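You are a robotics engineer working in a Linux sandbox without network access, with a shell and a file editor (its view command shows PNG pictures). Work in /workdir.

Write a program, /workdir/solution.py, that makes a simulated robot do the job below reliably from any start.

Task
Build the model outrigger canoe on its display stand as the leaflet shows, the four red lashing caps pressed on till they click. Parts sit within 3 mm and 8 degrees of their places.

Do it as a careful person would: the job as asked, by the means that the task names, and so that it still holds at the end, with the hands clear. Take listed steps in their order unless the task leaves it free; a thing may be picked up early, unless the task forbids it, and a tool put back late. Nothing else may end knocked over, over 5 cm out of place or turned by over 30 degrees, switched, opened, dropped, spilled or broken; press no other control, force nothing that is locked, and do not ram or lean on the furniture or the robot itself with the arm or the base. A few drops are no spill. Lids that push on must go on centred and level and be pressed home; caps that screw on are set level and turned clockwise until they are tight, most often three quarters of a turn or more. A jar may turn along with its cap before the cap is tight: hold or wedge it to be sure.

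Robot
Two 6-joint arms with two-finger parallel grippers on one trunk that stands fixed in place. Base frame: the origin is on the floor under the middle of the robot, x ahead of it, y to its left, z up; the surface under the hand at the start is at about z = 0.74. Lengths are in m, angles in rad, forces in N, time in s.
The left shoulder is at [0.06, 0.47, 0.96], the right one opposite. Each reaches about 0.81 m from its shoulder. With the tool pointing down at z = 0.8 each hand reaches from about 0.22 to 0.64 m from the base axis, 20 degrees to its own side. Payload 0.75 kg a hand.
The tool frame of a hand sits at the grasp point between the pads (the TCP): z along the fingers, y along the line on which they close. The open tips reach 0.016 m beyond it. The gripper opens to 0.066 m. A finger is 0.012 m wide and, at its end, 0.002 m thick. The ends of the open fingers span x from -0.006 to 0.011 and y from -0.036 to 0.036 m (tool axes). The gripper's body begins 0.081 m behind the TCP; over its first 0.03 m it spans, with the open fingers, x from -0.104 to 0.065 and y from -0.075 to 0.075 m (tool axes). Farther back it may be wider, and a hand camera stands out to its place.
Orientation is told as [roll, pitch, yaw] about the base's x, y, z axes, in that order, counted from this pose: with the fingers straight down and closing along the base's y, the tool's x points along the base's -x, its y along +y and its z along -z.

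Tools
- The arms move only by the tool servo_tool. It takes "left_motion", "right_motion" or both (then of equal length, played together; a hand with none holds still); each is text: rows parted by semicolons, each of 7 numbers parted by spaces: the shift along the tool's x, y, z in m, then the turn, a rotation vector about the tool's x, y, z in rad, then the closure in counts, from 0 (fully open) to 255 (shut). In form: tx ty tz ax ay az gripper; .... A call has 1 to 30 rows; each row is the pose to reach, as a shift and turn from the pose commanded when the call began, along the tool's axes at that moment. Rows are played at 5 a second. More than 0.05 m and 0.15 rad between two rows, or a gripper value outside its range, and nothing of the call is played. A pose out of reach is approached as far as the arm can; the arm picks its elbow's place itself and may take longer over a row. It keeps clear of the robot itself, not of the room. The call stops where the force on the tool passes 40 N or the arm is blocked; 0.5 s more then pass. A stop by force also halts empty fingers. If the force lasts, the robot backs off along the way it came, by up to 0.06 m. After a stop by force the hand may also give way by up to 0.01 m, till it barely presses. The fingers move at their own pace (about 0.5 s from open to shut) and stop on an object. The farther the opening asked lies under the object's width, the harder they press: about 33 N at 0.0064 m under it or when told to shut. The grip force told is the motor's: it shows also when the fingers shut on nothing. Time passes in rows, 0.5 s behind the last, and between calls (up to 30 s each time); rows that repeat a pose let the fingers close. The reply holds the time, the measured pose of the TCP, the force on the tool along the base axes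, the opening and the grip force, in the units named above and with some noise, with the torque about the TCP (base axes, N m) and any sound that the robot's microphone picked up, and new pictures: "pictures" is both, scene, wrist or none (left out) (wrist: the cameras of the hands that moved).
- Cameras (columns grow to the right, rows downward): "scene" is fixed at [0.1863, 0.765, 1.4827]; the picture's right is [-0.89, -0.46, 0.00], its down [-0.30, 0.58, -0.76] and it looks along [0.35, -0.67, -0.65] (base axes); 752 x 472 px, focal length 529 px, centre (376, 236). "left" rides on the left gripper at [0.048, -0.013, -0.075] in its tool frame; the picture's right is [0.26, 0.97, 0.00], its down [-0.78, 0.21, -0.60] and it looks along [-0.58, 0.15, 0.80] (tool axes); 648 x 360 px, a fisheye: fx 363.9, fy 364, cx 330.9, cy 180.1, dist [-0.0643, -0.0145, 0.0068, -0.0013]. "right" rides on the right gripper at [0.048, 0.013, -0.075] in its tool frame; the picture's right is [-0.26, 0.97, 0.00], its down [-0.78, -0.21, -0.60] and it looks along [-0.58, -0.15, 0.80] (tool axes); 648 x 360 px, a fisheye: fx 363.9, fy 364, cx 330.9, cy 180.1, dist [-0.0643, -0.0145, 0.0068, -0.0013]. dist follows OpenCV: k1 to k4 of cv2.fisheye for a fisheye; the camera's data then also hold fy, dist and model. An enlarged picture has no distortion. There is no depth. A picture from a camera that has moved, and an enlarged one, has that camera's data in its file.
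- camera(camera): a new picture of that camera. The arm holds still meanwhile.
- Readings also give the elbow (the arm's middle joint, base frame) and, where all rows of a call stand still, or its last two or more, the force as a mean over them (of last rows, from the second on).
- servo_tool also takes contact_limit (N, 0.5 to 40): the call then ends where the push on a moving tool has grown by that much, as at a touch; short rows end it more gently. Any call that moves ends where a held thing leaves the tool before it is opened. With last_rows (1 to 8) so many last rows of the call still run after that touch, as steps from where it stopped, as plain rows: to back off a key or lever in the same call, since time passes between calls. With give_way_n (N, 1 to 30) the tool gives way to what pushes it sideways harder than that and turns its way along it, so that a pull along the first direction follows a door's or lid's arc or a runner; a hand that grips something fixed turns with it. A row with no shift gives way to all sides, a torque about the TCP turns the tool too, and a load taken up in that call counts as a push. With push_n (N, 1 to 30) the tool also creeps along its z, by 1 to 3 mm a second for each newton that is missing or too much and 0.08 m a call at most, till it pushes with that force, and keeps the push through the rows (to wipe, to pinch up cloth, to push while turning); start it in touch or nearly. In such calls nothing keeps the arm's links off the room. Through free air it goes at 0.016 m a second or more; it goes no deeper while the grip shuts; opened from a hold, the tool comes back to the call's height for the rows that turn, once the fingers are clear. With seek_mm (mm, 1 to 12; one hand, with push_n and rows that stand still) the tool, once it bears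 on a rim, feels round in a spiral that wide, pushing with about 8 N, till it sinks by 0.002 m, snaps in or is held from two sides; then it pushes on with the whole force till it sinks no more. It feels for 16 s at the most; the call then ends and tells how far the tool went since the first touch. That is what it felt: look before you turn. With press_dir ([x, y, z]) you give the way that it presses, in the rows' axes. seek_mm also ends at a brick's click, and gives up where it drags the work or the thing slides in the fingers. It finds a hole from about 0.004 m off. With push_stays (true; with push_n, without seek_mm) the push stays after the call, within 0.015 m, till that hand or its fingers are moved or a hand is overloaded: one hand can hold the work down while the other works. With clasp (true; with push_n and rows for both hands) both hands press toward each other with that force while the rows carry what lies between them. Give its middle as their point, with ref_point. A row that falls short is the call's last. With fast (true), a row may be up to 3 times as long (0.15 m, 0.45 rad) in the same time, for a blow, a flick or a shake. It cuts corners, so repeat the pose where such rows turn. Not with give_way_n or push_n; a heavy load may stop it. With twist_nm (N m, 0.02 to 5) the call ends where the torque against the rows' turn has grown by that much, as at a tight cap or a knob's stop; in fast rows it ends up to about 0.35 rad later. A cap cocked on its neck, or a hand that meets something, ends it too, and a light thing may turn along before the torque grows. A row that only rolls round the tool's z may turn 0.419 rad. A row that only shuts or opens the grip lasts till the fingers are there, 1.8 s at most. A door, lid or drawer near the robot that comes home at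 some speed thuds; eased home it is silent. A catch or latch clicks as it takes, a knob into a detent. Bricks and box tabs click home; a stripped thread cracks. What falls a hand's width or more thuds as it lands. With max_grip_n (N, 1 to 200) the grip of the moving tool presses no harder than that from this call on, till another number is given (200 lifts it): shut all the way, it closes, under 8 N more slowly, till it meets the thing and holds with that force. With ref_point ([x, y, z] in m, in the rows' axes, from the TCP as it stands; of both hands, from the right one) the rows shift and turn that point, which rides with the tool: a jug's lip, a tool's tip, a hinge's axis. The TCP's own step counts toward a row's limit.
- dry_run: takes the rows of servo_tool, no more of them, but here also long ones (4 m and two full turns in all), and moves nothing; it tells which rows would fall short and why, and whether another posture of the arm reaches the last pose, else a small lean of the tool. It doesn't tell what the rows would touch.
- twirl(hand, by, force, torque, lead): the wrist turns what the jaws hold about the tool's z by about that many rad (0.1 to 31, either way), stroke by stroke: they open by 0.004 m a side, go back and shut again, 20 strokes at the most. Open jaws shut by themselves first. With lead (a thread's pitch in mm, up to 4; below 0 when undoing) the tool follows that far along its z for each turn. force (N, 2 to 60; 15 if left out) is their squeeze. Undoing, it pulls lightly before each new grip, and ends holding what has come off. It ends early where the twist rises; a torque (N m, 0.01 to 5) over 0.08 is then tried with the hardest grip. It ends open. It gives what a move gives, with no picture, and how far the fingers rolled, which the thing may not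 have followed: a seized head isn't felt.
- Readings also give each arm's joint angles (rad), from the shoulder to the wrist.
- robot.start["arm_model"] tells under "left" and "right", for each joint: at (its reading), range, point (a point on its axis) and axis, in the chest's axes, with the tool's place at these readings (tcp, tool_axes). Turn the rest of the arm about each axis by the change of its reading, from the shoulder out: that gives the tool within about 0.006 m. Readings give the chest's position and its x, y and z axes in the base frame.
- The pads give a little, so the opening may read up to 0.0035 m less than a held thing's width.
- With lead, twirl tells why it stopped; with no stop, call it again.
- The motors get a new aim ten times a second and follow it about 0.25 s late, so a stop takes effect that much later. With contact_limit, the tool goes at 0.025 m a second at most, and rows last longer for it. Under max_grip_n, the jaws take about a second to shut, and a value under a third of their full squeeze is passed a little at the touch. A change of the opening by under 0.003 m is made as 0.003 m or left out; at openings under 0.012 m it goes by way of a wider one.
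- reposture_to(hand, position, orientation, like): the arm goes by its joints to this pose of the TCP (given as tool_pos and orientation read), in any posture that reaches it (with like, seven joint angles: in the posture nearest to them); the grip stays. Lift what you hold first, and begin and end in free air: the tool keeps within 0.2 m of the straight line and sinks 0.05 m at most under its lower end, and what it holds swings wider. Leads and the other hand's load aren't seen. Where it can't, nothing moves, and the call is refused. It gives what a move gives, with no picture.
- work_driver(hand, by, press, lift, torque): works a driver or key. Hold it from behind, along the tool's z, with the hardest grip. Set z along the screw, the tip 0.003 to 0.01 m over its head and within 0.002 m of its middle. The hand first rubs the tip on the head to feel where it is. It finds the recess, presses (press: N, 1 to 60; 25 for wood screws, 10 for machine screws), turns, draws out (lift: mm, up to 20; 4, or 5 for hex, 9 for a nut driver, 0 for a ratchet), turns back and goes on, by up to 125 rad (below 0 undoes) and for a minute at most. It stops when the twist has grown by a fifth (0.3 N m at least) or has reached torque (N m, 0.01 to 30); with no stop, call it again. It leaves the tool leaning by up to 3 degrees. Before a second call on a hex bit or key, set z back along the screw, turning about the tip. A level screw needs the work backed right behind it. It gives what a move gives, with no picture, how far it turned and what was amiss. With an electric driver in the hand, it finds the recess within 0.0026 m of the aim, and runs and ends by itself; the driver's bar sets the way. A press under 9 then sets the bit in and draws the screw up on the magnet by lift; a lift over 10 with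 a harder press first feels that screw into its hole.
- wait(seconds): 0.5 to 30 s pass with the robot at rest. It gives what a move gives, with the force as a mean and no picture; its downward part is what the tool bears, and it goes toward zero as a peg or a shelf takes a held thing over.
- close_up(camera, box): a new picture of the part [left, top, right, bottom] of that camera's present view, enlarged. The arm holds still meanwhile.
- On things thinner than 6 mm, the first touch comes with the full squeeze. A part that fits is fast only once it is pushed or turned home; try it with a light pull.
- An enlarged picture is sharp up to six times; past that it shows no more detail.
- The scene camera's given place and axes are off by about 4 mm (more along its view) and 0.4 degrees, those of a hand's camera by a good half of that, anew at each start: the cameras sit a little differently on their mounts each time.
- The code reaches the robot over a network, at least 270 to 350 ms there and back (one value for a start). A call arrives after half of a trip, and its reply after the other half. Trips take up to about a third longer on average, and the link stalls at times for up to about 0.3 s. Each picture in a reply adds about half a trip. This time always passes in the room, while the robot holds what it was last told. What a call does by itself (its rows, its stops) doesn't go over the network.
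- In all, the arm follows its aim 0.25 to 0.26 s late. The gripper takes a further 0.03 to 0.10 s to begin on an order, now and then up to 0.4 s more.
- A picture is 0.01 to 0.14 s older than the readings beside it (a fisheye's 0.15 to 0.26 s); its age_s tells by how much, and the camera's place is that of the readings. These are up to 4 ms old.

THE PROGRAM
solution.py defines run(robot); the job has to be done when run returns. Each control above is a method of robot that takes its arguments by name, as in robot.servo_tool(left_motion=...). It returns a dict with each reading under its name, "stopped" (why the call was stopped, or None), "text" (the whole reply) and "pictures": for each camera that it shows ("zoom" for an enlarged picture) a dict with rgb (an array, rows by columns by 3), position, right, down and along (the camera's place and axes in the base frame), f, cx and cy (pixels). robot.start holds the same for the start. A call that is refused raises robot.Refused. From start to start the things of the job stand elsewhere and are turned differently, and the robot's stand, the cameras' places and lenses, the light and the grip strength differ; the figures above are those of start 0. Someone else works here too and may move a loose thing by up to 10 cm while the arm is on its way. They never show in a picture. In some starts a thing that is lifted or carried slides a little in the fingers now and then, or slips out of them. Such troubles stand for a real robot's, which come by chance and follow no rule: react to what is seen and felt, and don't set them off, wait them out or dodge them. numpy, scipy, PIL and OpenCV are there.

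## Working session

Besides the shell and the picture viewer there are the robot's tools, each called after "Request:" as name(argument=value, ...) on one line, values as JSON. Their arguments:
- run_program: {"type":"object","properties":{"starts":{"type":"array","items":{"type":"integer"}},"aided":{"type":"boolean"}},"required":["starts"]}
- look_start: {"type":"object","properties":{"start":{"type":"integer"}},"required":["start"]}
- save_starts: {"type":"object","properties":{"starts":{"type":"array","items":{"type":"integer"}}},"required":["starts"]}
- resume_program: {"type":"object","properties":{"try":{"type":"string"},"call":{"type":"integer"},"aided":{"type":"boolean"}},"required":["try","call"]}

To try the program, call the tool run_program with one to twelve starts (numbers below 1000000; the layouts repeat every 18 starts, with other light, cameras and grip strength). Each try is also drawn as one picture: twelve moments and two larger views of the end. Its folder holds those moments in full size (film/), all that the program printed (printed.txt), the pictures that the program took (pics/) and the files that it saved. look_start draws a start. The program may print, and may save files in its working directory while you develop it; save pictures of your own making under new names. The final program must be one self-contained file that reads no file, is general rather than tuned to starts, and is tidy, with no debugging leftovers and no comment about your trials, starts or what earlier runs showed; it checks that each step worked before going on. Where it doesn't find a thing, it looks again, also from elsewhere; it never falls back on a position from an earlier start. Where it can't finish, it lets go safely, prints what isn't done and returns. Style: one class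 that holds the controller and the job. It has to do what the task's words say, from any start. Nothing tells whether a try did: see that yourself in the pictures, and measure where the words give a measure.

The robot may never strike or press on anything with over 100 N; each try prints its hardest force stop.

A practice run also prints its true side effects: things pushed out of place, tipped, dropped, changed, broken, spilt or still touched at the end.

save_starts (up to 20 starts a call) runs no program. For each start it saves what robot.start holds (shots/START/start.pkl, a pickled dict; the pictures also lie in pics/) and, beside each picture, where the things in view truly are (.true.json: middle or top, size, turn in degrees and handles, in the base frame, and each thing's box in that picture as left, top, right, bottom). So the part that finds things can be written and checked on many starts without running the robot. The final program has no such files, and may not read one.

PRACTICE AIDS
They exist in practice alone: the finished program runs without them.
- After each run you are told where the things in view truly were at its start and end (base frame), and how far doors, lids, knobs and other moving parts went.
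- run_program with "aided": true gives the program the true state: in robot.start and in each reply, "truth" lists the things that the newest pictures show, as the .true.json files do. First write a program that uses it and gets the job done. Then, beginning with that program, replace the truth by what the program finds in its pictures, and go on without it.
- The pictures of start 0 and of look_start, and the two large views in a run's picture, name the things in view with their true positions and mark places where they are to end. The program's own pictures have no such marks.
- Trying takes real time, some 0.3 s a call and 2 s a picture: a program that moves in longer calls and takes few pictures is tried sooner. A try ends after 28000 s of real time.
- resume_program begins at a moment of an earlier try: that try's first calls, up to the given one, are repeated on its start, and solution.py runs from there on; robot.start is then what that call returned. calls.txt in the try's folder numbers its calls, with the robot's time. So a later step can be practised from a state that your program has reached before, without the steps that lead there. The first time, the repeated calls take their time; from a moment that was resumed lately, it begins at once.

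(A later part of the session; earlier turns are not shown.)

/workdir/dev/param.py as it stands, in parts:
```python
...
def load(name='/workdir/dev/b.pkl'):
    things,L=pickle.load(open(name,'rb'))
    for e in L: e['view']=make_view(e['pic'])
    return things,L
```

```bash
cd /workdir/src; cat fit.py; cd ../dev; cat exp3.py exp2.py exp1.py aid.py devkit.py mock.py t5.py draw.py
```

```text
from hands import *


class Fit(Hands):
    # -------------------------------------------------------------- fitting a part

    def note(self, *words):
        pass

    def miss(self, step):
        """The twist from a part's place to where it is."""
        return untwist(inverse(self.goal(step)) @ self.pose(step.thing))

    def height(self, step):
        """How far the highest of a part's joints is from being home."""
        return (apply(inverse(self.goal(step)) @ self.pose(step.thing), step.points) - step.points)[:, 2].max()

    def above(self, step, height):
        """The tool's pose that has the held part this high over its place."""
        return self.goal(step) @ frame(p=Z * height) @ inverse(step.thing.T)

    def watch(self, step, hand):
        """Brings the other hand's camera to see the joints from another side."""
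        other, T = OTHER[hand], self.above(step, 0)
        points = np.concatenate([apply(shifted(self.goal(step), Z * (step.depth + z)), step.points) for z in (0.003, 0.01)])
        busy = np.concatenate([self.arm_cloud(hand, self.solve(hand, shifted(T, Z * z)), 0.03, self.load(hand)) for z in (0, 0.05)])
        across = unit(points.mean(0) - (T @ self.arms[hand].camera.T)[:3, 3])
        view = self.viewpoint(other, points, (0.2, 0.36), busy, across, [step.thing])
        if view is not None:
            self.travel(other, view, WIDEST)

    def inspect(self, step, hand):
        things = [step.thing, *[host.thing for host in step.hosts if host is step.hosts[0] is not None or host is not step.hosts[0]]][:3]
        things = list({id(thing): thing for thing in things}.values())
        points = np.concatenate([apply(self.pose(step.thing), step.points), apply(shifted(self.goal(step), Z * step.depth), step.points)])
        for camera in (hand, OTHER[hand]):
            scores = self.look(self.arms[camera].camera, things, points, 0.035)
            self.note("  ", camera, scores, "rel", self.rel(step))

    def rel(self, step):
        d = self.miss(step)
        return np.r_[d[:3] * 1e3, np.degrees(d[3:])].round(1)

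    def present(self, step, hand):
        """Brings the held part over its place."""
        thing, points, width = step.thing, self.cloud(), self.arms[hand].grasp.width
        turns = KINDS[thing.kind].turns
        tools = self.goal(step) @ turns @ inverse(thing.T)
        costs = self.awkwardness(hand, tools, width, step.depth + 0.02) + [min(9, self.tightness(hand, T, width, points)) for T in tools]
        self.rename(thing, inverse(turns[np.argmin(costs)]))
        self.carry(hand, shifted(self.goal(step), Z * (step.depth + 0.02)))
        self.watch(step, hand)
        self.loosen(thing, 0.5, 0.02)
        self.inspect(step, hand)
        self.settle(hand, self.above(step, step.depth + 0.004), apply(thing.T, step.points.mean(0)), [1, 1, 1.5])
        self.inspect(step, hand)
        self.settle(hand, self.above(step, step.depth + 0.003), apply(thing.T, step.points.mean(0)), [0.7, 0.7, 1.5])
        self.note("hover", self.rel(step))

    def wiggle(self, step, hand, height, radius):
        T, centre = self.above(step, height), apply(self.pose(step.thing), step.points.mean(0))
        sway = 8 * radius * (len(step.points) > 1)
        path = [frame(rotation(Z * sway * math.sin(2.3 * a)), centre + radius * np.array([math.cos(a), math.sin(a), 0])) @ shifted(T, -centre)
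                for a in np.arange(9) * np.pi / 4]
        self.play(hand, [self.solve(hand, W) for W in (*path, T)], 0.05, learn=False)

    def lower(self, step, hand, until=1.2 * MM):
        aim = step.depth
        while True:
            aim = max(aim - 4 * MM, -3 * MM)
            self.slide(hand, self.above(step, aim), 0.03, learn=False)
            height = self.height(step)
            self.note("  down", round(aim * 1e3, 1), self.rel(step), self.reading[hand + "_contact_force"])
            if height < until:
                return True
            if height - aim > 2.6 * MM:
                for radius in (1, 1.8, 2.6):
                    self.wiggle(step, hand, height - 3 * MM, radius * MM)
                    self.note("  wiggle", radius, self.rel(step), self.reading[hand + "_contact_force"])
                    if self.height(step) < max(height - 1.7 * MM, until):
                        break
                else:
                    return False
                aim = self.height(step)
                if aim < until:
                    return True

    def poke_poses(self, hand, point, points):
        """Poses in which the shut fingertips rest on a point from above, the best first, each with its cost."""
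        turns = self.random.uniform([-np.pi, -0.8, -0.5], [np.pi, 0.8, 0.5], (400, 3)) * np.c_[np.ones(400), self.random.random((400, 2)) ** 2]
        tools = np.array([frame(rotation(Z * yaw) @ rotation([roll, lean, 0]) @ DOWN, point) for yaw, lean, roll in turns])
        tools = np.array([T @ frame(p=np.array([-3.5 + np.clip(T[2, 0] * 15, -3, 3), 0, -16]) * MM) for T in tools])
        costs = self.awkwardness(hand, tools, 0)
        for i in np.argsort(costs)[:np.isfinite(costs).sum()]:
            if self.clearance(hand, self.solve(hand, shifted(tools[i], Z * 0.012)), points, 0) > 8 * MM:
                yield costs[i], tools[i]

    def lean_on(self, hand, q, force):
        """Pushes straight down from the posture q, by aiming each joint beyond it as its share of the force demands."""
        J = jacobian(hand, q + self.arms[hand].offset)
        push = -force * self.frames(hand, q)[-1][2, :3]
        aim = q + J.T @ np.r_[push, np.cross(PAD + Z * 0.005, push)] / STIFFNESS - self.lag(self.arms[hand], q, np.eye(6)[1])
        self.send(hand, [between(self.arms[hand].aim, tool_at(hand, aim), share) for share in (0.5, 1, 1)])

    def press(self, steps):
        """Presses home the two caps on the hull or on the float, with both hands so that it can't tip."""
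        caps = dict(zip(HANDS, sorted(steps, key=lambda step: -self.middle(step.thing)[1])))
        tops = {hand: apply(self.pose(step.thing), Z * 0.016) for hand, step in caps.items()}
        points, pairs = self.cloud(), []
        for cost, T in itertools.islice(self.poke_poses("left", tops["left"], points), 25):
            busy = np.concatenate([self.arm_cloud("left", self.solve("left", shifted(T, Z * z)), 0.03) for z in (-0.01, 0.03)])
            for more, W in itertools.islice(self.poke_poses("right", tops["right"], points), 25):
                if self.clearance("right", self.solve("right", W), busy, 0.02) > 0.025:
                    pairs.append((cost + more, {"left": T, "right": W}))
                    break
            if len(pairs) > 3:
                break
        poses = min(pairs, key=lambda pair: pair[0])[1]
        self.make_room("left", [poses["left"], shifted(poses["left"], Z * 0.03)])
        touch = {}
        for hand, step in caps.items():
            T = inverse(self.pose(step.thing)) @ poses[hand]
            self.travel(hand, shifted(poses[hand], Z * 0.025), 0)
            self.note(self.look(self.arms[hand].camera, [step.thing, step.hosts[0].thing, *self.fingers(self.arms[hand])], self.middle(step.thing), 0.04))
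            self.settle(hand, shifted(self.pose(step.thing) @ T, Z * 0.006), PAD, [1.2, 1.2, 2])
            touch[hand] = self.pose(step.thing) @ T
        self.snap("hoverpress")
        for hand in HANDS:
            self.slide(hand, touch[hand], 0.03, learn=False)
        touch, forces = {hand: self.joints(hand) for hand in HANDS}, dict.fromkeys(HANDS, 0)
        for force in (5, 10, 14, 18, 22, 26, 30):
            for hand, step in caps.items():
                if not all(step.clicked for step in steps) and (not step.clicked or forces[hand] < 0.5 * force):
                    forces[hand] = force
                    self.lean_on(hand, touch[hand], force)
                    step.clicked |= "heard" in self.reading
                    self.note(hand, force, ((self.tool(hand) - self.frames(hand, touch[hand])[-1])[:3, 3] * 1e3).round(1), self.reading[hand + "_contact_force"])
        for share in (0.4, 0):
            for hand in sorted(HANDS, key=forces.get, reverse=True):
                self.lean_on(hand, touch[hand], share * forces[hand])
        for hand in HANDS:
            self.slide(hand, shifted(self.frames(hand, touch[hand])[-1], Z * 0.03))
from devkit import *
from hands import *
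JITTER=np.array([1.3,2.5,2.5,2.2,2.8,2.5])*1e-3
SUBSETS=[[j for j in (0,2,3,4,5) if m>>j&1] for m in range(64) if not m&2]
class Exp(Dev,Hands):
    def error(b,hand,T,point):
        """twist still to go at the point (base axes), and its change per joint"""
        W=b.tool(hand); A=adjoint(frame(p=-apply(W,point))@W)
        return np.r_[apply(T,point)-apply(W,point),untwist(T@inverse(W))[3:]],A@jacobian(hand,b.joints(hand))
    def crossing(b,hand,T,point):
        e,J=b.error(hand,T,point); k=J[:,1]/J[2,1]
        return e-k*e[2],J-np.outer(k,J[2]),-e[2]
    def fine(b,hand,dq,park,gain=0.3):
        arm=b.arms[hand]; q=b.joints(hand); way=np.sign(dq); aim=q+dq-b.lag(arm,q,way)
        rows=[tool_at(hand,aim)]*(2 if park else 1)+([tool_at(hand,q+dq-b.lag(arm,q,0*way))] if park else [])
        b.send(hand,rows)
        behind=(b.joints(hand)-aim)/b.lag_scale(q)
        for j in np.nonzero(way)[0]:
            s=int(way[j]>0); arm.lag[s,j]+=gain*np.clip(behind[s,j]-arm.lag[s,j],-0.008,0.008)
    def trim(b,hand,T,point,park):
        e,J,h=b.crossing(hand,T,point); w=1/np.array([0.5e-3,0.5e-3,1,0.02,0.02,0.008]); e,J=e*w,J*w[:,None]; best=(np.inf,)
        for S in SUBSETS:
            x=np.linalg.lstsq(J[:,S],e,rcond=None)[0] if S else np.zeros(0)
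            c=((e-J[:,S]@x)**2).sum()+0.35*((J[:,S]*JITTER[S])**2).sum()
            if c<best[0]: best=(c,S,x)
        dq=np.zeros(6); dq[best[1]]=best[2]
        if not best[1]: return False
        b.fine(hand,dq,park); return True
def run(robot):
    b=Exp(Tap(robot)); b.begin(); rg=np.random.default_rng(1); h='left'; log=[]
    b.anchor(h,b.joints(h)); b.anchor('right',b.joints('right')); b.travel('right',REST['right'])
    for T0,point in ((frame(rotation(Y*-0.3)@DOWN,[0.40,0.15,0.88]),Z*0.07),(frame(rotation(Z*-0.8)@rotation(Y*-0.5)@DOWN,[0.45,-0.03,0.88]),Z*0.03),(frame(rotation(Z*0.5)@DOWN,[0.33,0.2,0.86]),Z*0.03)):
        b.travel(h,shifted(T0,Z*0.03))
        for rep in range(15):
            mode=rep%3; T=shifted(T0,rg.normal(size=3)*0.003); n0=b.robot.n
            b.slide(h,shifted(T,Z*0.018+rg.normal(size=3)*0.002)); 
            b.slide(h,shifted(T,Z*0.009),0.05); b.slide(h,shifted(T,Z*0.004),0.05)
            tr=[b.crossing(h,T,point)[0][:2]]
            if mode:
                for k in range(6):
                    if norm(tr[-1])<0.5e-3 or not b.trim(h,T,point,mode==2): break
                    tr.append(b.crossing(h,T,point)[0][:2])
            r=b.robot.wait(seconds=0.5); q0=b.joints(h); p0=apply(b.tool(h),point); b.reading=r; creep=apply(b.tool(h),point)-p0
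            e0,J=b.error(h,T,point)
            if mode: b.fine(h,np.eye(6)[1]*(e0[2]-0.003)/J[2,1],False)
            else: b.slide(h,shifted(T,Z*-0.003),0.03)
            e1,_=b.error(h,T,point); s=-e0[2]/(e1[2]-e0[2]); m=e0+s*(e1-e0)
            b.say(mode,'calls',b.robot.n-n0,'h0 %.1f h1 %.1f'%(-e0[2]*1e3,-e1[2]*1e3),'trims',np.round(norm(tr,axis=1)*1e3,1),'creep',(creep*1e3).round(1),'MISS %.1f'%(norm(m[:2])*1e3),'rot',(m[3:]*1e3).round())
            log.append((mode,norm(m[:2])*1e3,norm(creep[:2])*1e3,len(tr),-e1[2]*1e3))
    L=np.array(log)
    for k in range(3): print(k,np.sqrt((L[L[:,0]==k,1:3]**2).mean(0)),L[L[:,0]==k,1].max(),L[L[:,0]==k,3:].mean(0),L[L[:,0]==k,4].std())
    print(b.arms[h].lag*1e3)
from devkit import *
from fit import *
class Exp(Dev,Fit):
    keep=True
    def note(b,*a): b.say(*a)
    def plan(b,*a,**k):
        c,h=super().plan(*a,**k); b.say('plan %.2f'%c,h.hand,h.grasp.point*1e3,h.grasp.T[:3,2],h.change and (h.change.T[:3,3],h.change.taker and h.change.taker.point*1e3)); return c,h
    def pick(b,th,hand,g):
        super().pick(th,hand,g); b.say('grip',hand,b.opening(hand),b.reading[hand+'_finger_force'])
    def take(b,i):
        step=b.steps[i]; th=step.thing=next(t for t in b.things if t.kind==step.kind and t.parent is None); b.say('---',i,step.kind)
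        hand=b.fetch(th,b.finishing(step,th)); b.present(step,hand); b.snap('hover%d'%i); return step,hand
    def letgo(b,step,hand):
        b.inspect(step,hand); b.release(hand,b.the('stand')); b.inspect(step,hand); step.done=True
    def do(b,i):
        step,hand=b.take(i); b.lower(step,hand); b.letgo(step,hand); b.snap('done%d'%i)
def get(robot,run,name):
    b=resume(Exp,robot,run,name); b.table=(0.25,0.68,-0.55,0.55); st=leaflet()
    for a,c in zip(st,b.steps): a.thing=c.thing; a.done=c.done
    b.steps=st; return b
def run(robot):
    b=get(robot,'029','done14')
    t=b.the('tiki'); b.put(t,None,placed(397,253,740)); b.loosen(t,3,0.1)
    for i in (15,16,17,18,19,20):
        try: b.do(i)
        except Setback as e:
            b.say('SETBACK',e); b.snap('fail%d'%i)
            if any(a.load for a in b.arms.values()): break
from devkit import *
from hands import *
class Exp(Dev,Hands):
    keep=True
    def setup(b):
        b.begin()
        for t in pickle.load(open('/workdir/dev/b.pkl','rb'))[0]:
            th=b.add(t.kind); b.put(th,None,t.T); b.loosen(th,[1,1,0.1],[1e-3,1e-3,0.01])
        b.steps[0].thing=b.the('stand')
        for h in HANDS: b.anchor(h,b.solve(h,shifted(b.tool(h),Z*0.01)))
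        for h in HANDS: b.travel(h,REST[h])
        big=[b.the(k) for k in('stand','hull','float')]; P=np.array([b.middle(t)+Z*0.03 for t in big])
        for h in HANDS:
            c=b.arms[h].camera; ray=None
            for w in (0.066,0.03,0.01):
                b.travel(h,b.viewpoint(h,P,(0.24,0.33),across=ray),w); ray=unit(P.mean(0)-b.pose(c)[:3,3])
                b.tag='cal'; b.say(h,b.look(c,big)); b.tag='fingers'; f=b.fingers(b.arms[h]); b.say(b.look(c,f,[apply(b.pose(x),PAD) for x in f],0.02),b.opening(h))
            b.travel(h,REST[h],WIDEST)
        b.tag=''; b.say('scene',b.look(b.scene,big))
    def second(b,step,hand,T):
        other=OTHER[hand]; th=b.arms[hand].load; G=b.goal(step); P=np.concatenate([apply(shifted(G,Z*(step.depth+z)),step.points) for z in(0.003,0.01)])
        busy=np.concatenate([b.arm_cloud(hand,b.solve(hand,shifted(T,Z*z)),0.03,b.load(hand)) for z in(0,0.05)])
        V=b.viewpoint(other,P,(0.2,0.36),busy,unit(P.mean(0)-(T@b.arms[hand].camera.T)[:3,3]),[th])
        if V is not None: b.travel(other,V,WIDEST)
        else: b.say('no viewpoint')
    def check(b,step,hand):
        th=step.thing; things=[th]+list({id(h):h.thing for h in step.hosts}.values()); P=np.concatenate([apply(b.pose(th),step.points),apply(shifted(b.goal(step),Z*step.depth),step.points)])
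        for h in(hand,OTHER[hand]):
            sc=b.look(b.arms[h].camera,things,P,0.035); b.say('  ',h,sc,'rel',b.rel(step))
    def rel(b,step):
        d=untwist(inverse(b.goal(step))@b.pose(step.thing)); return np.r_[d[:3]*1e3,np.degrees(d[3:])].round(1)
    def take(b,step,th):
        cost,hand,g,turn=b.direct(step,th); b.rename(th,turn); step.thing=th; b.say(step.kind,hand,'cost %.2f'%cost,g.point*1e3,'z',g.T[:3,2])
        b.pick(th,hand,g); b.say('grip',b.opening(hand),b.reading[hand+'_finger_force']); b.slide(hand,shifted(b.tool(hand),Z*0.04)); return hand
    def hover(b,step,hand):
        th=step.thing; spec=KINDS[th.kind]; pts=b.cloud()
        st=[b.strain(hand,b.goal(step)@t@inverse(th.T),b.arms[hand].grasp,pts,Z*0.03) for t in spec.turns]; b.rename(th,inverse(spec.turns[int(np.argmin(st))]))
        tg=lambda h:shifted(b.goal(step),Z*h)@inverse(th.T)
        b.make_room(hand,[tg(0),tg(0.06)],b.load(hand)); b.travel(hand,tg(step.depth+0.02)); b.second(step,hand,tg(0)); b.loosen(th,0.5,0.02); b.check(step,hand)
        pt=lambda:apply(th.T,step.points.mean(0))
        b.settle(hand,tg(step.depth+0.004),pt(),[1,1,1.5]); b.check(step,hand); b.settle(hand,tg(step.depth+0.003),pt(),[0.7,0.7,1.5]); b.say('hover',b.rel(step)); return tg
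    def wiggle(b,step,hand,tg,h,r):
        T=tg(h); c=apply(b.pose(step.thing),step.points.mean(0)); two=len(step.points)>1
        path=[b.solve(hand,frame(p=c+r*MM*np.array([np.cos(a),np.sin(a),0]))@frame(rotation(Z*two*r*0.008*np.sin(2.3*a)))@frame(p=-c)@T) for a in np.arange(9)*np.pi/4]+[b.solve(hand,T)]
        b.play(hand,path,0.05,learn=False)
    def lower(b,step,hand,tg):
        h=step.depth
        while True:
            h=max(h-0.004,-0.003); b.slide(hand,tg(h),0.03,learn=False); r=b.rel(step); b.say('  down',round(h*1e3,1),r,b.reading[hand+'_contact_force'])
            if r[2]<1.2: return True
            if r[2]-h*1e3>2.6:
                z=r[2]
                for rad in(1,1.8,2.6):
                    b.wiggle(step,hand,tg,(z-3)*MM,rad); r=b.rel(step); b.say('  wiggle',rad,r,b.reading[hand+'_contact_force'])
                    if r[2]<z-1.7 or r[2]<1.2: break
                else: return False
                if r[2]<1.2: return True
                h=r[2]*MM
    def letgo(b,step,hand):
        b.check(step,hand); b.release(hand,b.the('stand')); b.check(step,hand); step.done=True
    def drag(b,hand,to):
        st=b.the('stand'); spec=KINDS['stand']; pts=b.cloud([st]+[]); pts=np.concatenate([pts]+[apply(b.pose(t),t.form.skin) for t in b.things if t.parent is st])
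        c=[b.strain(hand,b.pose(st)@g.T,g,pts,Z*0.01)+b.strain(hand,to@g.T,g,np.zeros((0,3)),Z*0.01) for g in spec.grasps]; g=spec.grasps[int(np.argmin(c))]; b.say('drag',min(c),g.point,g.T[:3,2])
        b.pick(st,hand,g); b.say('grip',b.opening(hand)); b.slide(hand,to@inverse(st.T),0.05,learn=False); b.say('pulled',untwist(inverse(to)@b.pose(st))*1e3,b.reading[hand+'_contact_force'])
        c=frame(p=apply(b.tool(hand),PAD)); b.release(hand,None); W=b.pose(st); b.put(st,None,frame(rotation(Z*heading(W)),[*W[:2,3],TABLE])); b.loosen(st,[3,3,0.1],[1e-3,1e-3,0.12],c)
        b.say(b.look(b.scene,[st]),untwist(inverse(to)@b.pose(st))*1e3); b.say(b.look(b.arms[hand].camera,[st]),untwist(inverse(to)@b.pose(st))*1e3)
    def do(b,i):
        step=b.steps[i]; th=next(t for t in b.things if t.kind==step.kind and t.parent is None); hand=b.take(step,th); tg=b.hover(step,hand); b.snap('hover%d'%i); b.lower(step,hand,tg); b.letgo(step,hand); b.snap('done%d'%i)
def run(robot):
    b=resume(Exp,robot,'013','cal'); b.steps=leaflet(); b.steps[0].thing=b.the('stand')
    b.do(1); b.drag('left',placed(455,60,740,-np.pi/2)); b.do(2); b.drag('left',placed(365,35,740,-np.pi/2)); b.snap('drag')
    for i in range(3,8): b.do(i)
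import sys; sys.path.insert(0,'/workdir/src')
from core import *
import shapes,json,pickle,time
np.set_printoptions(precision=3,suppress=True,linewidth=170)
NAMES={'canoe display stand':'stand','canoe hull':'hull','outrigger float':'float','outrigger boom':'boom','canoe seat':'seat','bamboo platform':'platform','tiki figure':'tiki','little drum':'drum','carved prow':'prow','tall stern post':'stern','paddle':'paddle','large beige sail':'large_sail','small red sail':'small_sail','red lashing cap':'cap'}
def truth(s):
    d={}
    for c in('scene','left','right'):
        for t in json.load(open(f'/workdir/shots/{s%18}/pics/000_{c}.true.json'))['things']: d[(t['name'],tuple(t['centre']))]=t
    return list(d.values())
def layout(s,forms):
    """(name, pose) from the saved truth"""
    out=[]
    for t in truth(s):
        n=NAMES.get(t['name'])
        if not n: continue
        R=rotation(Z*np.radians(t['yaw']))
        if n=='prow' and t['tilt']>60: R=R@rotation(X*np.pi/2)
        elif n in('prow',): R=R@rotation(-Y*np.radians(t['tilt']))
        elif n in('stern','large_sail','small_sail'): R=R@rotation(Y*np.radians(t['tilt']))
        T=frame(R,np.array(t['centre'])-R@forms(n).centre)
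        if t['foot_top_z'][0]<0.7405 and n!='prow' and t['tilt']==0: T[2,3]=TABLE
        out.append((n,T))
        if n=='large_sail':
            x,y=t['centre'][0]*1e3,t['centre'][1]*1e3+7; z=740; a=-np.pi/2
            out+=[('sail_rack',placed(x,y-20,z,a)),('post_rack',placed(x-100,y-40,z,a)),('paddle_rack',placed(x-175,y-40,z,a))]
            if not any('red sail' in u['name'] for u in truth(s)): out.append(('small_sail',placed(x,y-82,743,a)@frame(rotation(Y*0.05))))
    return out
class Tap:
    """logs replies"""
    def __init__(s,robot): s.r=robot; s.start=robot.start; s.Refused=robot.Refused; s.n=0; s.t={}
    def __getattr__(s,name):
        f=getattr(s.r,name)
        def call(**kw):
            t=time.time(); r=f(**kw); s.n+=1; s.hear(name,r); s.t[name]=s.t.get(name,0)+time.time()-t; s.last=r; return r
        return call
    def hear(s,name,r):
        usual=('t','text','pictures','stopped','truth','chest position','chest axes','stops so far','arm_model')
        odd={k:v for k,v in r.items() if k not in usual and not k.startswith(('left_','right_')) and 'joints allow' not in k and 'of its own' not in k}
        if r.get('stopped'): odd['stopped']=r['stopped']
        if odd: print('   !!',s.n,name,str(odd)[:300],flush=True)
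"""development wrappers: logging, overlays, snapshots"""
from draw import *
import os,copy
class Dev:
    tag=''; keep=False
    def begin(s): s.views=[]; s.t0=time.time(); os.makedirs('o',exist_ok=True)
    def say(s,*a): print('[%d %.0fs]'%(s.robot.n,s.reading['t']),*a,flush=True)
    def align(s,view,things):
        sc=super().align(view,things); n=s.robot.n
        im=draw(bright(view.rgb),s.outlines(view,things,700)); cv2.putText(im,'%d %s %s'%(n,view.camera.name,' '.join('%s%.2f'%((t.kind or 'f')[:3],x) for t,x in zip(things,sc))),(5,im.shape[0]-8),0,0.7,(255,255,0),2)
        cv2.imwrite('o/%04d.jpg'%n,im[...,::-1],[1,88])
        if s.keep:
            arm=view.camera.parent
            pickle.dump(dict(pic=s.robot.last['pictures']['zoom'],Tc=s.pose(view.camera),cam=view.camera.name,mount=view.camera.T,w={h:s.opening(h) for h in HANDS},tools={h:s.tool(h) for h in HANDS},q={h:s.joints(h) for h in HANDS},
                things=[(t.kind,s.pose(t),getattr(t.parent,'hand',None)) for t in s.things if t.found],tag=s.tag),open('o/%04d.pkl'%n,'wb'))
        return sc
    def send(s,hand,aims,**k):
        q0=s.joints(hand); a0=joints_for(hand,s.arms[hand].aim)
        try: super().send(hand,aims,**k)
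        finally: pickle.dump(dict(n=s.robot.n,hand=hand,q0=q0,a0=a0,aims=[joints_for(hand,a) for a in aims[-3:]],count=len(aims),q=s.joints(hand),F=s.reading[hand+'_contact_force'],T=s.reading[hand+'_ft_torque']),open('moves.pkl','ab'))
    def snap(s,name):
        d={k:v for k,v in vars(s).items() if k not in('robot','views')}; d['reading']={k:v for k,v in s.reading.items() if k!='pictures'}
        forms={id(v.form):k for k,v in KINDS.items()}
        class P(pickle.Pickler):
            def persistent_id(p,o): return forms.get(id(o))
        P(open('snap_%s_%d.pkl'%(name,s.robot.n),'wb')).dump(d)
    def unsnap(s,path):
        class U(pickle.Unpickler):
            def persistent_load(p,k): return KINDS[k].form
        vars(s).update(U(open(path,'rb')).load()); s.robot.n=int(path.split('_')[-1][:-4]); s.begin()
def sheet(run,ids,cols=4,size=480,out='/workdir/v/a.png'):
    import glob
    d=glob.glob('/workdir/runs/%s*'%run)[0]; fs=sorted(glob.glob(d+'/o/*.jpg'))
    fs=[f for f in fs if (ids[0]<=int(f[-8:-4])<=ids[1] if isinstance(ids,tuple) else int(f[-8:-4]) in ids)]
    tile([cv2.imread(f)[...,::-1] for f in fs],cols,size,out,['']*len(fs))
def resume(cls,robot,run,name):
    import glob
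    b=cls.__new__(cls); b.robot=Tap(robot); b.unsnap(glob.glob('/workdir/runs/%s*/snap_%s_*.pkl'%(run,name))[-1]); return b
if __name__=='__main__': sheet(sys.argv[1],eval(sys.argv[2]),*map(int,sys.argv[3:]))
from aid import *
from PIL import Image
class Mock:
    """kinematics only"""
    class Refused(Exception): pass
    def __init__(s,k):
        s.start=pickle.load(open(f'/workdir/shots/{k%18}/start.pkl','rb')); s.r={k:v for k,v in s.start.items() if k!='pictures'}; s.r['stopped']=None
        s.aim={h:frame(DOWN,s.start[h+'_tool_pos']) for h in HANDS}
    def set(s,h,T):
        s.aim[h]=T; s.r[h+'_tool_pos']=T[:3,3].tolist(); s.r[h+'_orientation']=Rotation.from_matrix(T[:3,:3]@DOWN).as_euler('xyz').tolist(); return dict(s.r)
    def reposture_to(s,hand,position,orientation): return s.set(hand,frame(Rotation.from_euler('xyz',orientation).as_matrix()@DOWN,position))
    def servo_tool(s,**kw):
        for h in HANDS:
            if h+'_motion' in kw:
                rows=np.array([[float(x) for x in r.split()] for r in kw[h+'_motion'].split(';')]); assert len(rows)<=30; P=[np.eye(4)]+[twist(r[:6]) for r in rows]
                for a,b in zip(P,P[1:]): assert norm((a-b)[:3,3])<=0.05 and angle(a,b)<=0.15
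                s.r[h+'_grip_width']=float(np.interp(rows[-1,6],CLOSURES[1][::-1],CLOSURES[0][::-1])); s.r['t']+=0.2*len(rows)+0.8; s.set(h,s.aim[h]@P[-1])
        return dict(s.r)
    def close_up(s,camera,box):
        assert 0<=box[0]<box[2]<=648 and 0<=box[1]<box[3]<=360,box
        return dict(pictures=dict(zoom=dict(rgb=np.zeros((648,648,3),np.uint8),f=500,cx=324,cy=324)))
import os; os.chdir('/tmp')
from mock import *
import importlib,sys
ex=importlib.import_module(sys.argv[1]); ex.Exp.sighted=lambda *a,**k:None; ex.Exp.keep=False
_get=ex.get
def get(robot,*a):
    b=_get(robot,*a); robot.r.update(b.reading); robot.aim={h:b.arms[h].aim for h in HANDS}; b.r=robot
    g=b.grip
    def grip(hand,o,**k):
        g(hand,o,**k)
        if o==0: b.reading[hand+'_grip_width']=b.want
    p=b.pick
    def pick(th,hand,gr): b.want=gr.width; p(th,hand,gr)
    b.grip=grip; b.pick=pick; b.snap=lambda n:None; return b
ex.get=get; ex.run(Mock(4))
from aid import *
def draw(rgb,lines,scale=1,cols=((0,255,0),(0,255,255),(255,0,255),(255,255,0),(80,160,255))):
    im=cv2.resize(np.ascontiguousarray(rgb),None,fx=scale,fy=scale,interpolation=cv2.INTER_CUBIC) if scale!=1 else np.array(rgb).copy()
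    for i,l in enumerate(lines):
        for p in l.pixels:
            x,y=np.round((p+0.5)*scale-0.5).astype(int)
            if 0<=x<im.shape[1] and 0<=y<im.shape[0]: im[y,x]=cols[i%len(cols)]; im[y,min(x+1,im.shape[1]-1)]=cols[i%len(cols)]
    return im
def bright(rgb,g=0.65): return (255*(np.asarray(rgb)/255.)**g).astype(np.uint8)
def tile(ims,cols,size=None,out='/workdir/v/a.png',labels=None):
    if size: ims=[cv2.resize(i,(size,int(size*i.shape[0]/i.shape[1])),interpolation=cv2.INTER_AREA) for i in ims]
    H=max(i.shape[0] for i in ims); W=max(i.shape[1] for i in ims); rows=-(-len(ims)//cols); S=np.zeros((rows*H,cols*W,3),np.uint8)
    for k,i in enumerate(ims):
        y,x=k//cols*H,k%cols*W; S[y:y+i.shape[0],x:x+i.shape[1]]=i
        cv2.putText(S,str(labels[k] if labels else k),(x+4,y+16),0,0.55,(255,255,0),2)
    cv2.imwrite(out,S[...,::-1])
```

View /workdir/start0/pics/000_scene.png

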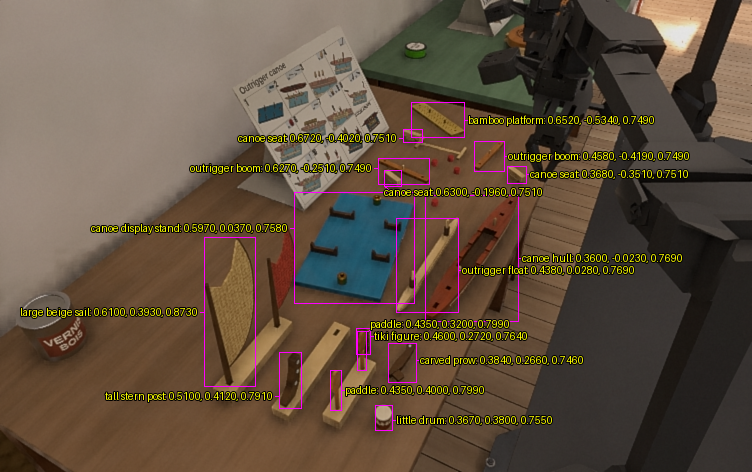

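```bash
cd /workdir/dev; cat param.py survey.py; ls -la ../runs | head -50; du -sh ../runs; df -h /workdir | tail -1; ls ../v
```

```text
"""shapes.py with its float literals as free parameters"""
from draw import *
import ast,forms as FM
SRC='/workdir/src/shapes.py'
class Model:
    def __init__(s):
        s.text=open(SRC).read(); tree=ast.parse(s.text); s.lits=[]
        class V(ast.NodeTransformer):
            def visit_FunctionDef(v,n): v.fn=n.name; return v.generic_visit(n)
            def visit_Constant(v,n):
                if isinstance(n.value,float):
                    s.lits.append((v.fn,n.lineno,n.col_offset,n.end_col_offset,n.value))
                    return ast.copy_location(ast.parse('P[%d]'%(len(s.lits)-1),mode='eval').body,n)
                return n
        V.fn=''; s.code=compile(ast.fix_missing_locations(V().visit(tree)),'s','exec')
        s.P=np.array([l[4] for l in s.lits]); s.P0=s.P.copy(); s.ns={'P':s.P}; exec(s.code,s.ns)
        s.sd=np.array([0.03 if l[0] in('hull_shape','float_shape') and 0<l[4]<1 and round(l[4],1)!=l[4] else 1.5 for l in s.lits]); s.dep={}
    def make(s,n):
        return s.ns['finger_shape'](int(n[6:])) if n.startswith('finger') else s.ns[n+'_shape']()
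    def build(s,n):
        f=s.make(n); s.ns['shape']=lambda *p,cuts=():np.concatenate([x.edges for x in p]); f.D={}
        for i in s.dep.get(n,range(len(s.P))):
            s.P[i]+=1e-3; D=(s.make(n)[:,:2]-f.edges[:,:2])/1e-3; s.P[i]-=1e-3
            if np.abs(D).max()>1e-7: f.D[i]=D
        s.dep[n]=list(f.D); s.ns['shape']=FM.shape; return f
    def write(s):
        L=s.text.split('\n')
        for (fn,ln,a,b,v),p,sd in sorted(zip(s.lits,s.P,s.sd),key=lambda x:(-x[0][1],-x[0][2])):
            L[ln-1]=L[ln-1][:a]+(('%.2f' if sd<0.1 else '%.1f')%p)+L[ln-1][b:]
        open(SRC,'w').write('\n'.join(L).replace('--',''))
def ray(e,px,z):
    v=make_view(e['pic']); d=e['Tc'][:3,:3]@np.r_[(np.array(px)-v.centre)/v.f,1]; o=e['Tc'][:3,3]; return o+d*(z-o[2])/d[2]
def lines_of(M,F,things,e,count=260):
    v=e['view']; back=inverse(e['Tc']); items=[(t,F[t.kind],back@t.T) for t in things if t.set==e['set']]
    fing=[(F['finger%d'%k],inverse(e['mount'])@frame(p=Y*k*e['w']/2),3*MM) for k in(-1,1)]; out=[]
    for t,f,T in items:
        c=apply(T,f.centre)
        if c[2]<0.02 or norm(c)>0.3+3*f.radius or (np.abs(project(v,c)-324)>324+1.2*v.f*f.radius/c[2]).any(): continue
        near=[(g,W,0) for u,g,W in items if u is not t and norm(np.cross(apply(W,g.centre),unit(c)))<g.radius+1.5*f.radius]
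        l=outline(v,f,T,near+fing,count)
        if len(l.points)>5: l.T=T; l.t=t; out.append(l)
    return out
def bundle(M,things,L,sched,free=None):
    n=len(M.P)+6*len(things)+6*len(L)
    for i,t in enumerate(things): t.at=len(M.P)+6*i
    for reach,width,fp in sched:
        F={k:M.build(k) for k in {t.kind for t in things}|{'finger1','finger-1'}}; H=np.zeros((n,n)); g=np.zeros(n); sc=[]
        sd=M.sd*fp*np.array([1 if free is None or any(l[0].startswith(k) for k in free) else 1e-4 for l in M.lits])+1e-6
        k=np.arange(len(M.P)); H[k,k]=1/sd**2; g[k]=(M.P0-M.P)/sd**2*0.3
        for t in things:
            I=np.linalg.inv(t.S); b=slice(t.at,t.at+6); H[b,b]+=I; g[b]+=I@untwist(inverse(t.T)@t.T0)
        for j,e in enumerate(L):
            c=len(M.P)+6*len(things)+6*j; b=slice(c,c+6); I=np.linalg.inv(spread(5,0.015)); H[b,b]+=I; g[b]+=I@untwist(inverse(e['Tc'])@e['Tc0']); v=e['view']; e['H']=np.zeros((6,6)); s=[]
            for l in lines_of(M,F,things,e):
                rows=np.einsum('ni,nij->nj',l.normals,pixel_motion(v,l.points)); f=F[l.t.kind]
                off,tr=nearest_crossing(*crossings(v,l.pixels,l.normals,reach),np.zeros(len(rows)),width); s.append(tr)
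                loc=rows[:,:3]@l.T[:3,:3]; ids=list(f.D)
                Jp=np.array([((f.D[i][l.edge,0]*(1-l.share[:,None])+f.D[i][l.edge,1]*l.share[:,None])*loc).sum(1) for i in ids]).reshape(len(ids),len(rows)).T
                J=np.c_[Jp,rows@adjoint(l.T),-rows]; idx=np.r_[ids,l.t.at+np.arange(6),c+np.arange(6)].astype(int)
                w=tr/(4+4*(0.25*MM*v.f/l.points[:,2])**2); H[np.ix_(idx,idx)]+=(J.T*w)@J; g[idx]+=(J.T*w)@off; e['H']+=(rows.T*w)@rows
            e['score']=np.concatenate(s).mean() if s else 0; sc.append(e['score'])
        d=np.linalg.solve(H,g); M.P+=d[:len(M.P)]
        for t in things: t.T=t.T@twist(d[t.at:t.at+6])
        for j,e in enumerate(L): c=len(M.P)+6*len(things)+6*j; e['Tc']=e['Tc']@twist(d[c:c+6])
        print(reach,width,'score %.3f min %.2f'%(np.mean(sc),np.min(sc)))
    M.C=np.linalg.inv(H); return F
def coarse(M,F,things,e,kinds=None,S=spread(4,0.01)):
    ls=[l for l in lines_of(M,F,things,e,120) if kinds is None or l.t.kind in kinds]
    if not ls: return
    P=np.concatenate([l.points for l in ls]); d=hunt(e['view'],np.concatenate([l.pixels for l in ls]),np.concatenate([l.normals for l in ls]),-pixel_motion(e['view'],P),S); e['Tc']=e['Tc']@twist(d)
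def show(M,things,L,ids,cols,size,out='/workdir/v/a.png',crop=None):
    F={k:M.make(k) for k in {t.kind for t in things}|{'finger1','finger-1'}}
    ims=[draw(bright(L[i]['view'].rgb),lines_of(M,F,things,L[i],900)) for i in ids]
    if crop: ims=[im[crop:-crop,crop:-crop] for im in ims]
    tile(ims,cols,size,out,ids)
def save(things,L,name='/workdir/dev/b.pkl'): pickle.dump((things,[{k:v for k,v in e.items() if k!='view'} for e in L]),open(name,'wb'))
def load(name='/workdir/dev/b.pkl'):
    things,L=pickle.load(open(name,'rb'))
    for e in L: e['view']=make_view(e['pic'])
    return things,L
from aid import *
import os
F={}
def forms(n):
    if n not in F: F[n]=getattr(shapes,n+'_shape')()
    return F[n]
def run(robot):
    s=int(os.getcwd().split('start')[-1]); robot=Tap(robot); b=Core(robot); t0=time.time(); log=[]
    for n,T in layout(s,forms):
        b.things.append(Record(kind=n,form=forms(n),parent=None,T=T,found=True,at=b.reserve(spread([1,1,0.1],[1e-4,1e-4,.01]))))
    th={t.kind:t for t in b.things}
    home={h:frame(DOWN,[0.27,0.4*SIDE[h],1.06]) for h in HANDS}
    for h in HANDS: b.anchor(h,shifted(b.tool(h),Z*0.01))
    for h in HANDS: b.travel(h,home[h])
    rng=np.random.default_rng(s)
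    def views(h,name,n,dist,rad,fit=False,local=None,low=False):
        t=th[name]; P=apply(b.pose(t),t.form.centre if local is None else np.array(local)*MM); pts=b.obstacles(h); got=[]
        for i in range(4000):
            R=rotation(Z*(rng.uniform(-1.9,1.9)-0.4*SIDE[h]))@rotation(Y*rng.uniform(-1.1,0.5))@rotation(X*rng.uniform(-.5,.5))@DOWN
            C=b.arms[h].camera.T; d=rng.uniform(*dist); T=frame(R,P-R@apply(C,unit(np.array([0,-0.3,1.]))*d)); q=joints_for(h,T); eye=(T@C)[:3,3]
            if leeway(q)<0.12 or T[0,3]<0.2 or T[1,3]*SIDE[h]<-0.12 or (eye-P)[2]<0.25*d or (low and (eye-P)[2]>0.6*d): continue
            if any(norm(unit(eye-P)-g[2])<1.3/n**.5*(1-i/4000) for g in got): continue
            if b.clearance(h,q,pts,0.066)<(0.04 if fit else 0.025): continue
            got.append((q,T,unit(eye-P)))
            if len(got)==n: break
        for q,T,_ in sorted(got,key=lambda g:g[0][5]):
            try: b.travel(h,T)
            except Setback as e: print(e); continue
            b.photograph(h,P,2*math.atan(rad/norm(b.pose(b.arms[h].camera)[:3,3]-P))); v=b.arms[h].view; p=robot.last['pictures']['zoom']
            sc=b.align(v,[th[k] for k in('stand','hull','float')]) if fit else None
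            log.append(dict(hand=h,pic=p,q=b.read_joints(h),w=b.opening(h),tag=name,Tc=b.pose(b.arms[h].camera),mount=b.arms[h].camera.T,dq=b.arms[h].offset,miss=b.joints(h)-q,sc=sc,call=robot.n))
    for h in HANDS:
        views(h,'stand',10,(0.22,0.36),0.2,True,(0,-70,20))
        views(h,'hull',3,(0.17,0.22),0.08,True,(-150*SIDE[h]*np.sign(-th['hull'].T[1,0]),0,30))
        if h=='left':
            views(h,'prow',5,(0.17,0.22),0.06); views(h,'tiki',5,(0.17,0.22),0.06); views(h,'drum',3,(0.17,0.22),0.05)
            views(h,'stern',6,(0.2,0.3),0.11); views(h,'large_sail',6,(0.28,0.42),0.2,local=(70,0,110)); views(h,'paddle',3,(0.18,0.25),0.09)
        else:
            views(h,'platform',5,(0.2,0.3),0.14); views(h,'seat',4,(0.17,0.22),0.06,low=True); views(h,'boom',4,(0.17,0.22),0.09)
        b.travel(h,home[h]); print(h,b.arms[h].offset,b.arms[h].lag*1e3)
    pickle.dump(log,open('log.pkl','wb')); print(len(log),time.time()-t0,robot.t,robot.n,b.reading['t'])
total 156
drwxr-xr-x 39 agent agent 4096 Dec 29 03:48 .
drwxr-xr-x  9 agent agent 4096 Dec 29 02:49 ..
drwxr-xr-x  3 agent agent 4096 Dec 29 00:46 002_start1
drwxr-xr-x  4 agent agent 4096 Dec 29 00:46 003_start15
drwxr-xr-x  4 agent agent 4096 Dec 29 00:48 004_start0
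drwxr-xr-x  4 agent agent 4096 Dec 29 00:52 005_start2
drwxr-xr-x  4 agent agent 4096 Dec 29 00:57 006_start4
drwxr-xr-x  4 agent agent 4096 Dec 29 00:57 006_start6
drwxr-xr-x  4 agent agent 4096 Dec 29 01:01 007_start2
drwxr-xr-x  4 agent agent 4096 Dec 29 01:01 007_start7
drwxr-xr-x  4 agent agent 4096 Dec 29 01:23 008_start4
drwxr-xr-x  4 agent agent 4096 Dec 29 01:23 008_start9
drwxr-xr-x  4 agent agent 4096 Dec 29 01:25 009_start4
drwxr-xr-x  4 agent agent 4096 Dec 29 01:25 009_start9
drwxr-xr-x  4 agent agent 4096 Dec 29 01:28 010_start4
drwxr-xr-x  4 agent agent 4096 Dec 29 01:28 010_start9
drwxr-xr-x  4 agent agent 4096 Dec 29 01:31 011_start4
drwxr-xr-x  4 agent agent 4096 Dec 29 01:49 012_start4
drwxr-xr-x  5 agent agent 4096 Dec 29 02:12 013_start4
drwxr-xr-x  4 agent agent 4096 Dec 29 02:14 014_start4
drwxr-xr-x  5 agent agent 4096 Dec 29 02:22 015_start4
drwxr-xr-x  5 agent agent 4096 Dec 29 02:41 016_start4
drwxr-xr-x  4 agent agent 4096 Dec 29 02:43 017_start4
drwxr-xr-x  4 agent agent 4096 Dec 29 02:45 018_start4
drwxr-xr-x  4 agent agent 4096 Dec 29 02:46 019_start4
drwxr-xr-x  4 agent agent 4096 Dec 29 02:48 020_start4
drwxr-xr-x  3 agent agent 4096 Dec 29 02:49 021_start4
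drwxr-xr-x  5 agent agent 4096 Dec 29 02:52 022_start4
drwxr-xr-x  5 agent agent 4096 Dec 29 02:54 023_start4
drwxr-xr-x  5 agent agent 4096 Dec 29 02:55 024_start4
drwxr-xr-x  5 agent agent 4096 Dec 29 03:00 025_start4
drwxr-xr-x  5 agent agent 4096 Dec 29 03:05 026_start4
drwxr-xr-x  5 agent agent 4096 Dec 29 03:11 027_start4
drwxr-xr-x  5 agent agent 4096 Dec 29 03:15 028_start4
drwxr-xr-x  5 agent agent 4096 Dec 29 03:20 029_start4
drwxr-xr-x  5 agent agent 4096 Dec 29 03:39 030_start4
drwxr-xr-x  4 agent agent 4096 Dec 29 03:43 031_start4
drwxr-xr-x  4 agent agent 4096 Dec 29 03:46 032_start4
drwxr-xr-x  5 agent agent 4096 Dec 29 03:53 033_start4
1.2G	../runs
/dev/vda        252G  2.8G   79G   4% /
a.png
all0.png
all1.png
all2.png
b.png
c.png
leaf.png
```

```bash
cd /workdir/dev; cat > u1.py <<'E'
from param import *
import glob
things,L=load()
for t in things: print(t.kind,t.set,(t.T[:3,3]*1e3).round(1),Rotation.from_matrix(t.T[:3,:3]).as_euler('zyx',degrees=True).round(1),np.sqrt(np.diag(t.S)).round(4))
print(L[0].keys()); print([(i,e['tag']) for i,e in enumerate(L)])
for f in sorted(glob.glob('../runs/030_start4/o/*.pkl')):
    n=int(f[-8:-4])
    if n>660:
        e=pickle.load(open(f,'rb')); print(n,e['cam'],[(k,h) for k,T,h in e['things'] if h],end=' | ')
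E
python u1.py; python devkit.py 030 "(674,742)" 6 320
```

```text
stand 4 [518.4  49.8 740.1] [-90.   0.  -0.] [0.001 0.001 0.    0.    0.    0.005]
hull 4 [317.5  33.2 740. ] [-87.3   0.   -0. ] [0.002 0.002 0.    0.    0.    0.015]
float 4 [383.6  76.2 740. ] [-90.8  -0.    0. ] [0.002 0.002 0.    0.    0.    0.015]
boom 4 [ 345.1 -452.9  740. ] [105.   0.  -0.] [0.002 0.002 0.    0.    0.    0.015]
boom 4 [ 594.9 -148.5  739.9] [71. -0. -0.] [0.002 0.002 0.    0.    0.    0.015]
seat 4 [ 425.7 -268.   740. ] [-15.4  -0.    0. ] [0.002 0.002 0.    0.    0.    0.015]
seat 4 [ 318.8 -253.   740. ] [146.1  -0.    0. ] [0.002 0.002 0.    0.    0.    0.015]
seat 4 [ 405.5 -340.8  740. ] [-106.6   -0.    -0. ] [0.002 0.002 0.    0.    0.    0.015]
platform 4 [ 532.4 -435.5  744.1] [-65.9   2.4   0.1] [0.003 0.003 0.003 0.03  0.03  0.03 ]
tiki 4 [430.2 246.4 739.9] [-78.1  -0.    0. ] [0.002 0.002 0.    0.    0.    0.015]
drum 4 [305.1 273.3 740. ] [162.   0.   0.] [0.002 0.002 0.    0.    0.    0.015]
prow 4 [487.3 232.2 745.1] [-179.8   21.4  -89.1] [0.003 0.    0.003 0.01  0.05  0.01 ]
stern 4 [460.4 474.7 759.9] [-90.    0.1   2. ] [0.003 0.003 0.003 0.03  0.03  0.03 ]
paddle 4 [385.1 451.2 744.2] [-90.    0.2  -0.1] [0.001 0.001 0.002 0.02  0.02  0.02 ]
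paddle 4 [385.2 370.7 744.1] [-90.1   0.1   0. ] [0.001 0.001 0.002 0.02  0.02  0.02 ]
large_sail 4 [560.8 492.2 738.7] [-90.7   0.3   2.9] [0.003 0.003 0.003 0.03  0.03  0.03 ]
sail_rack 4 [560.8 426.1 740. ] [-90.  -0.  -0.] [0.008 0.008 0.    0.    0.    0.01 ]
post_rack 4 [460.4 401.  740.1] [-90.  -0.  -0.] [0.008 0.008 0.    0.    0.    0.01 ]
paddle_rack 4 [385.1 411.  740. ] [-89.9  -0.    0. ] [0.008 0.008 0.    0.    0.    0.01 ]
small_sail 4 [560.5 360.9 741. ] [-91.2   0.5   2.6] [0.003 0.003 0.003 0.03  0.03  0.03 ]
rail 4 [ 538.7 -344.2  740. ] [90.3  0.  -0. ] [0.008 0.008 0.    0.    0.    0.1  ]
cap 4 [ 480.3 -127.5  740. ] [ 0. -0. -0.] [0.004 0.004 0.    0.    0.    0.   ]
cap 4 [ 414.4 -192.2  740. ] [-0. -0.  0.] [0.004 0.004 0.    0.    0.    0.   ]
cap 4 [ 375.5 -190.6  740. ] [-0. -0.  0.] [0.004 0.004 0.    0.    0.    0.   ]
cap 4 [ 526.6 -236.   740. ] [ 0.  0. -0.] [0.004 0.004 0.    0.    0.    0.   ]
dict_keys(['hand', 'pic', 'q', 'w', 'tag', 'Tc', 'mount', 'dq', 'miss', 'sc', 'call', 'set', 'Tc0', 'H', 'score', 'view'])
[(0, 'stand'), (1, 'stand'), (2, 'stand'), (3, 'stand'), (4, 'stand'), (5, 'stand'), (6, 'stand'), (7, 'stand'), (8, 'stand'), (9, 'stand'), (10, 'hull'), (11, 'hull'), (12, 'prow'), (13, 'prow'), (14, 'prow'), (15, 'prow'), (16, 'prow'), (17, 'tiki'), (18, 'tiki'), (19, 'tiki'), (20, 'tiki'), (21, 'tiki'), (22, 'drum'), (23, 'drum'), (24, 'drum'), (25, 'stern'), (26, 'stern'), (27, 'stern'), (28, 'stern'), (29, 'stern'), (30, 'stern'), (31, 'large_sail'), (32, 'large_sail'), (33, 'large_sail'), (34, 'large_sail'), (35, 'large_sail'), (36, 'large_sail'), (37, 'paddle'), (38, 'paddle'), (39, 'paddle'), (40, 'stand'), (41, 'stand'), (42, 'stand'), (43, 'stand'), (44, 'stand'), (45, 'stand'), (46, 'stand'), (47, 'stand'), (48,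 'stand'), (49, 'stand'), (50, 'hull'), (51, 'hull'), (52, 'hull'), (53, 'platform'), (54, 'platform'), (55, 'platform'), (56, 'platform'), (57, 'platform'), (58, 'seat'), (59, 'seat'), (60, 'seat'), (61, 'seat'), (62, 'boom'), (63, 'boom'), (64, 'boom'), (65, 'boom')]
667 left [('paddle', 'left')] | 668 right [('paddle', 'left')] | 671 left [] | 672 right [] | 674 left [] | 676 left [] | 685 left [('large_sail', 'left')] | 686 right [('large_sail', 'left')] | 690 left [('large_sail', 'left')] | 691 right [('large_sail', 'left')] | 701 left [('large_sail', 'left')] | 702 right [('large_sail', 'left')] | 705 left [] | 706 right [] | 708 left [] | 710 left [] | 717 left [('small_sail', 'left')] | 718 right [('small_sail', 'left')] | 723 left [('small_sail', 'left')] | 724 right [('small_sail', 'left')] | 737 left [('small_sail', 'left')] | 738 right [('small_sail', 'left')] | 741 left [] | 742 right [] | 
```

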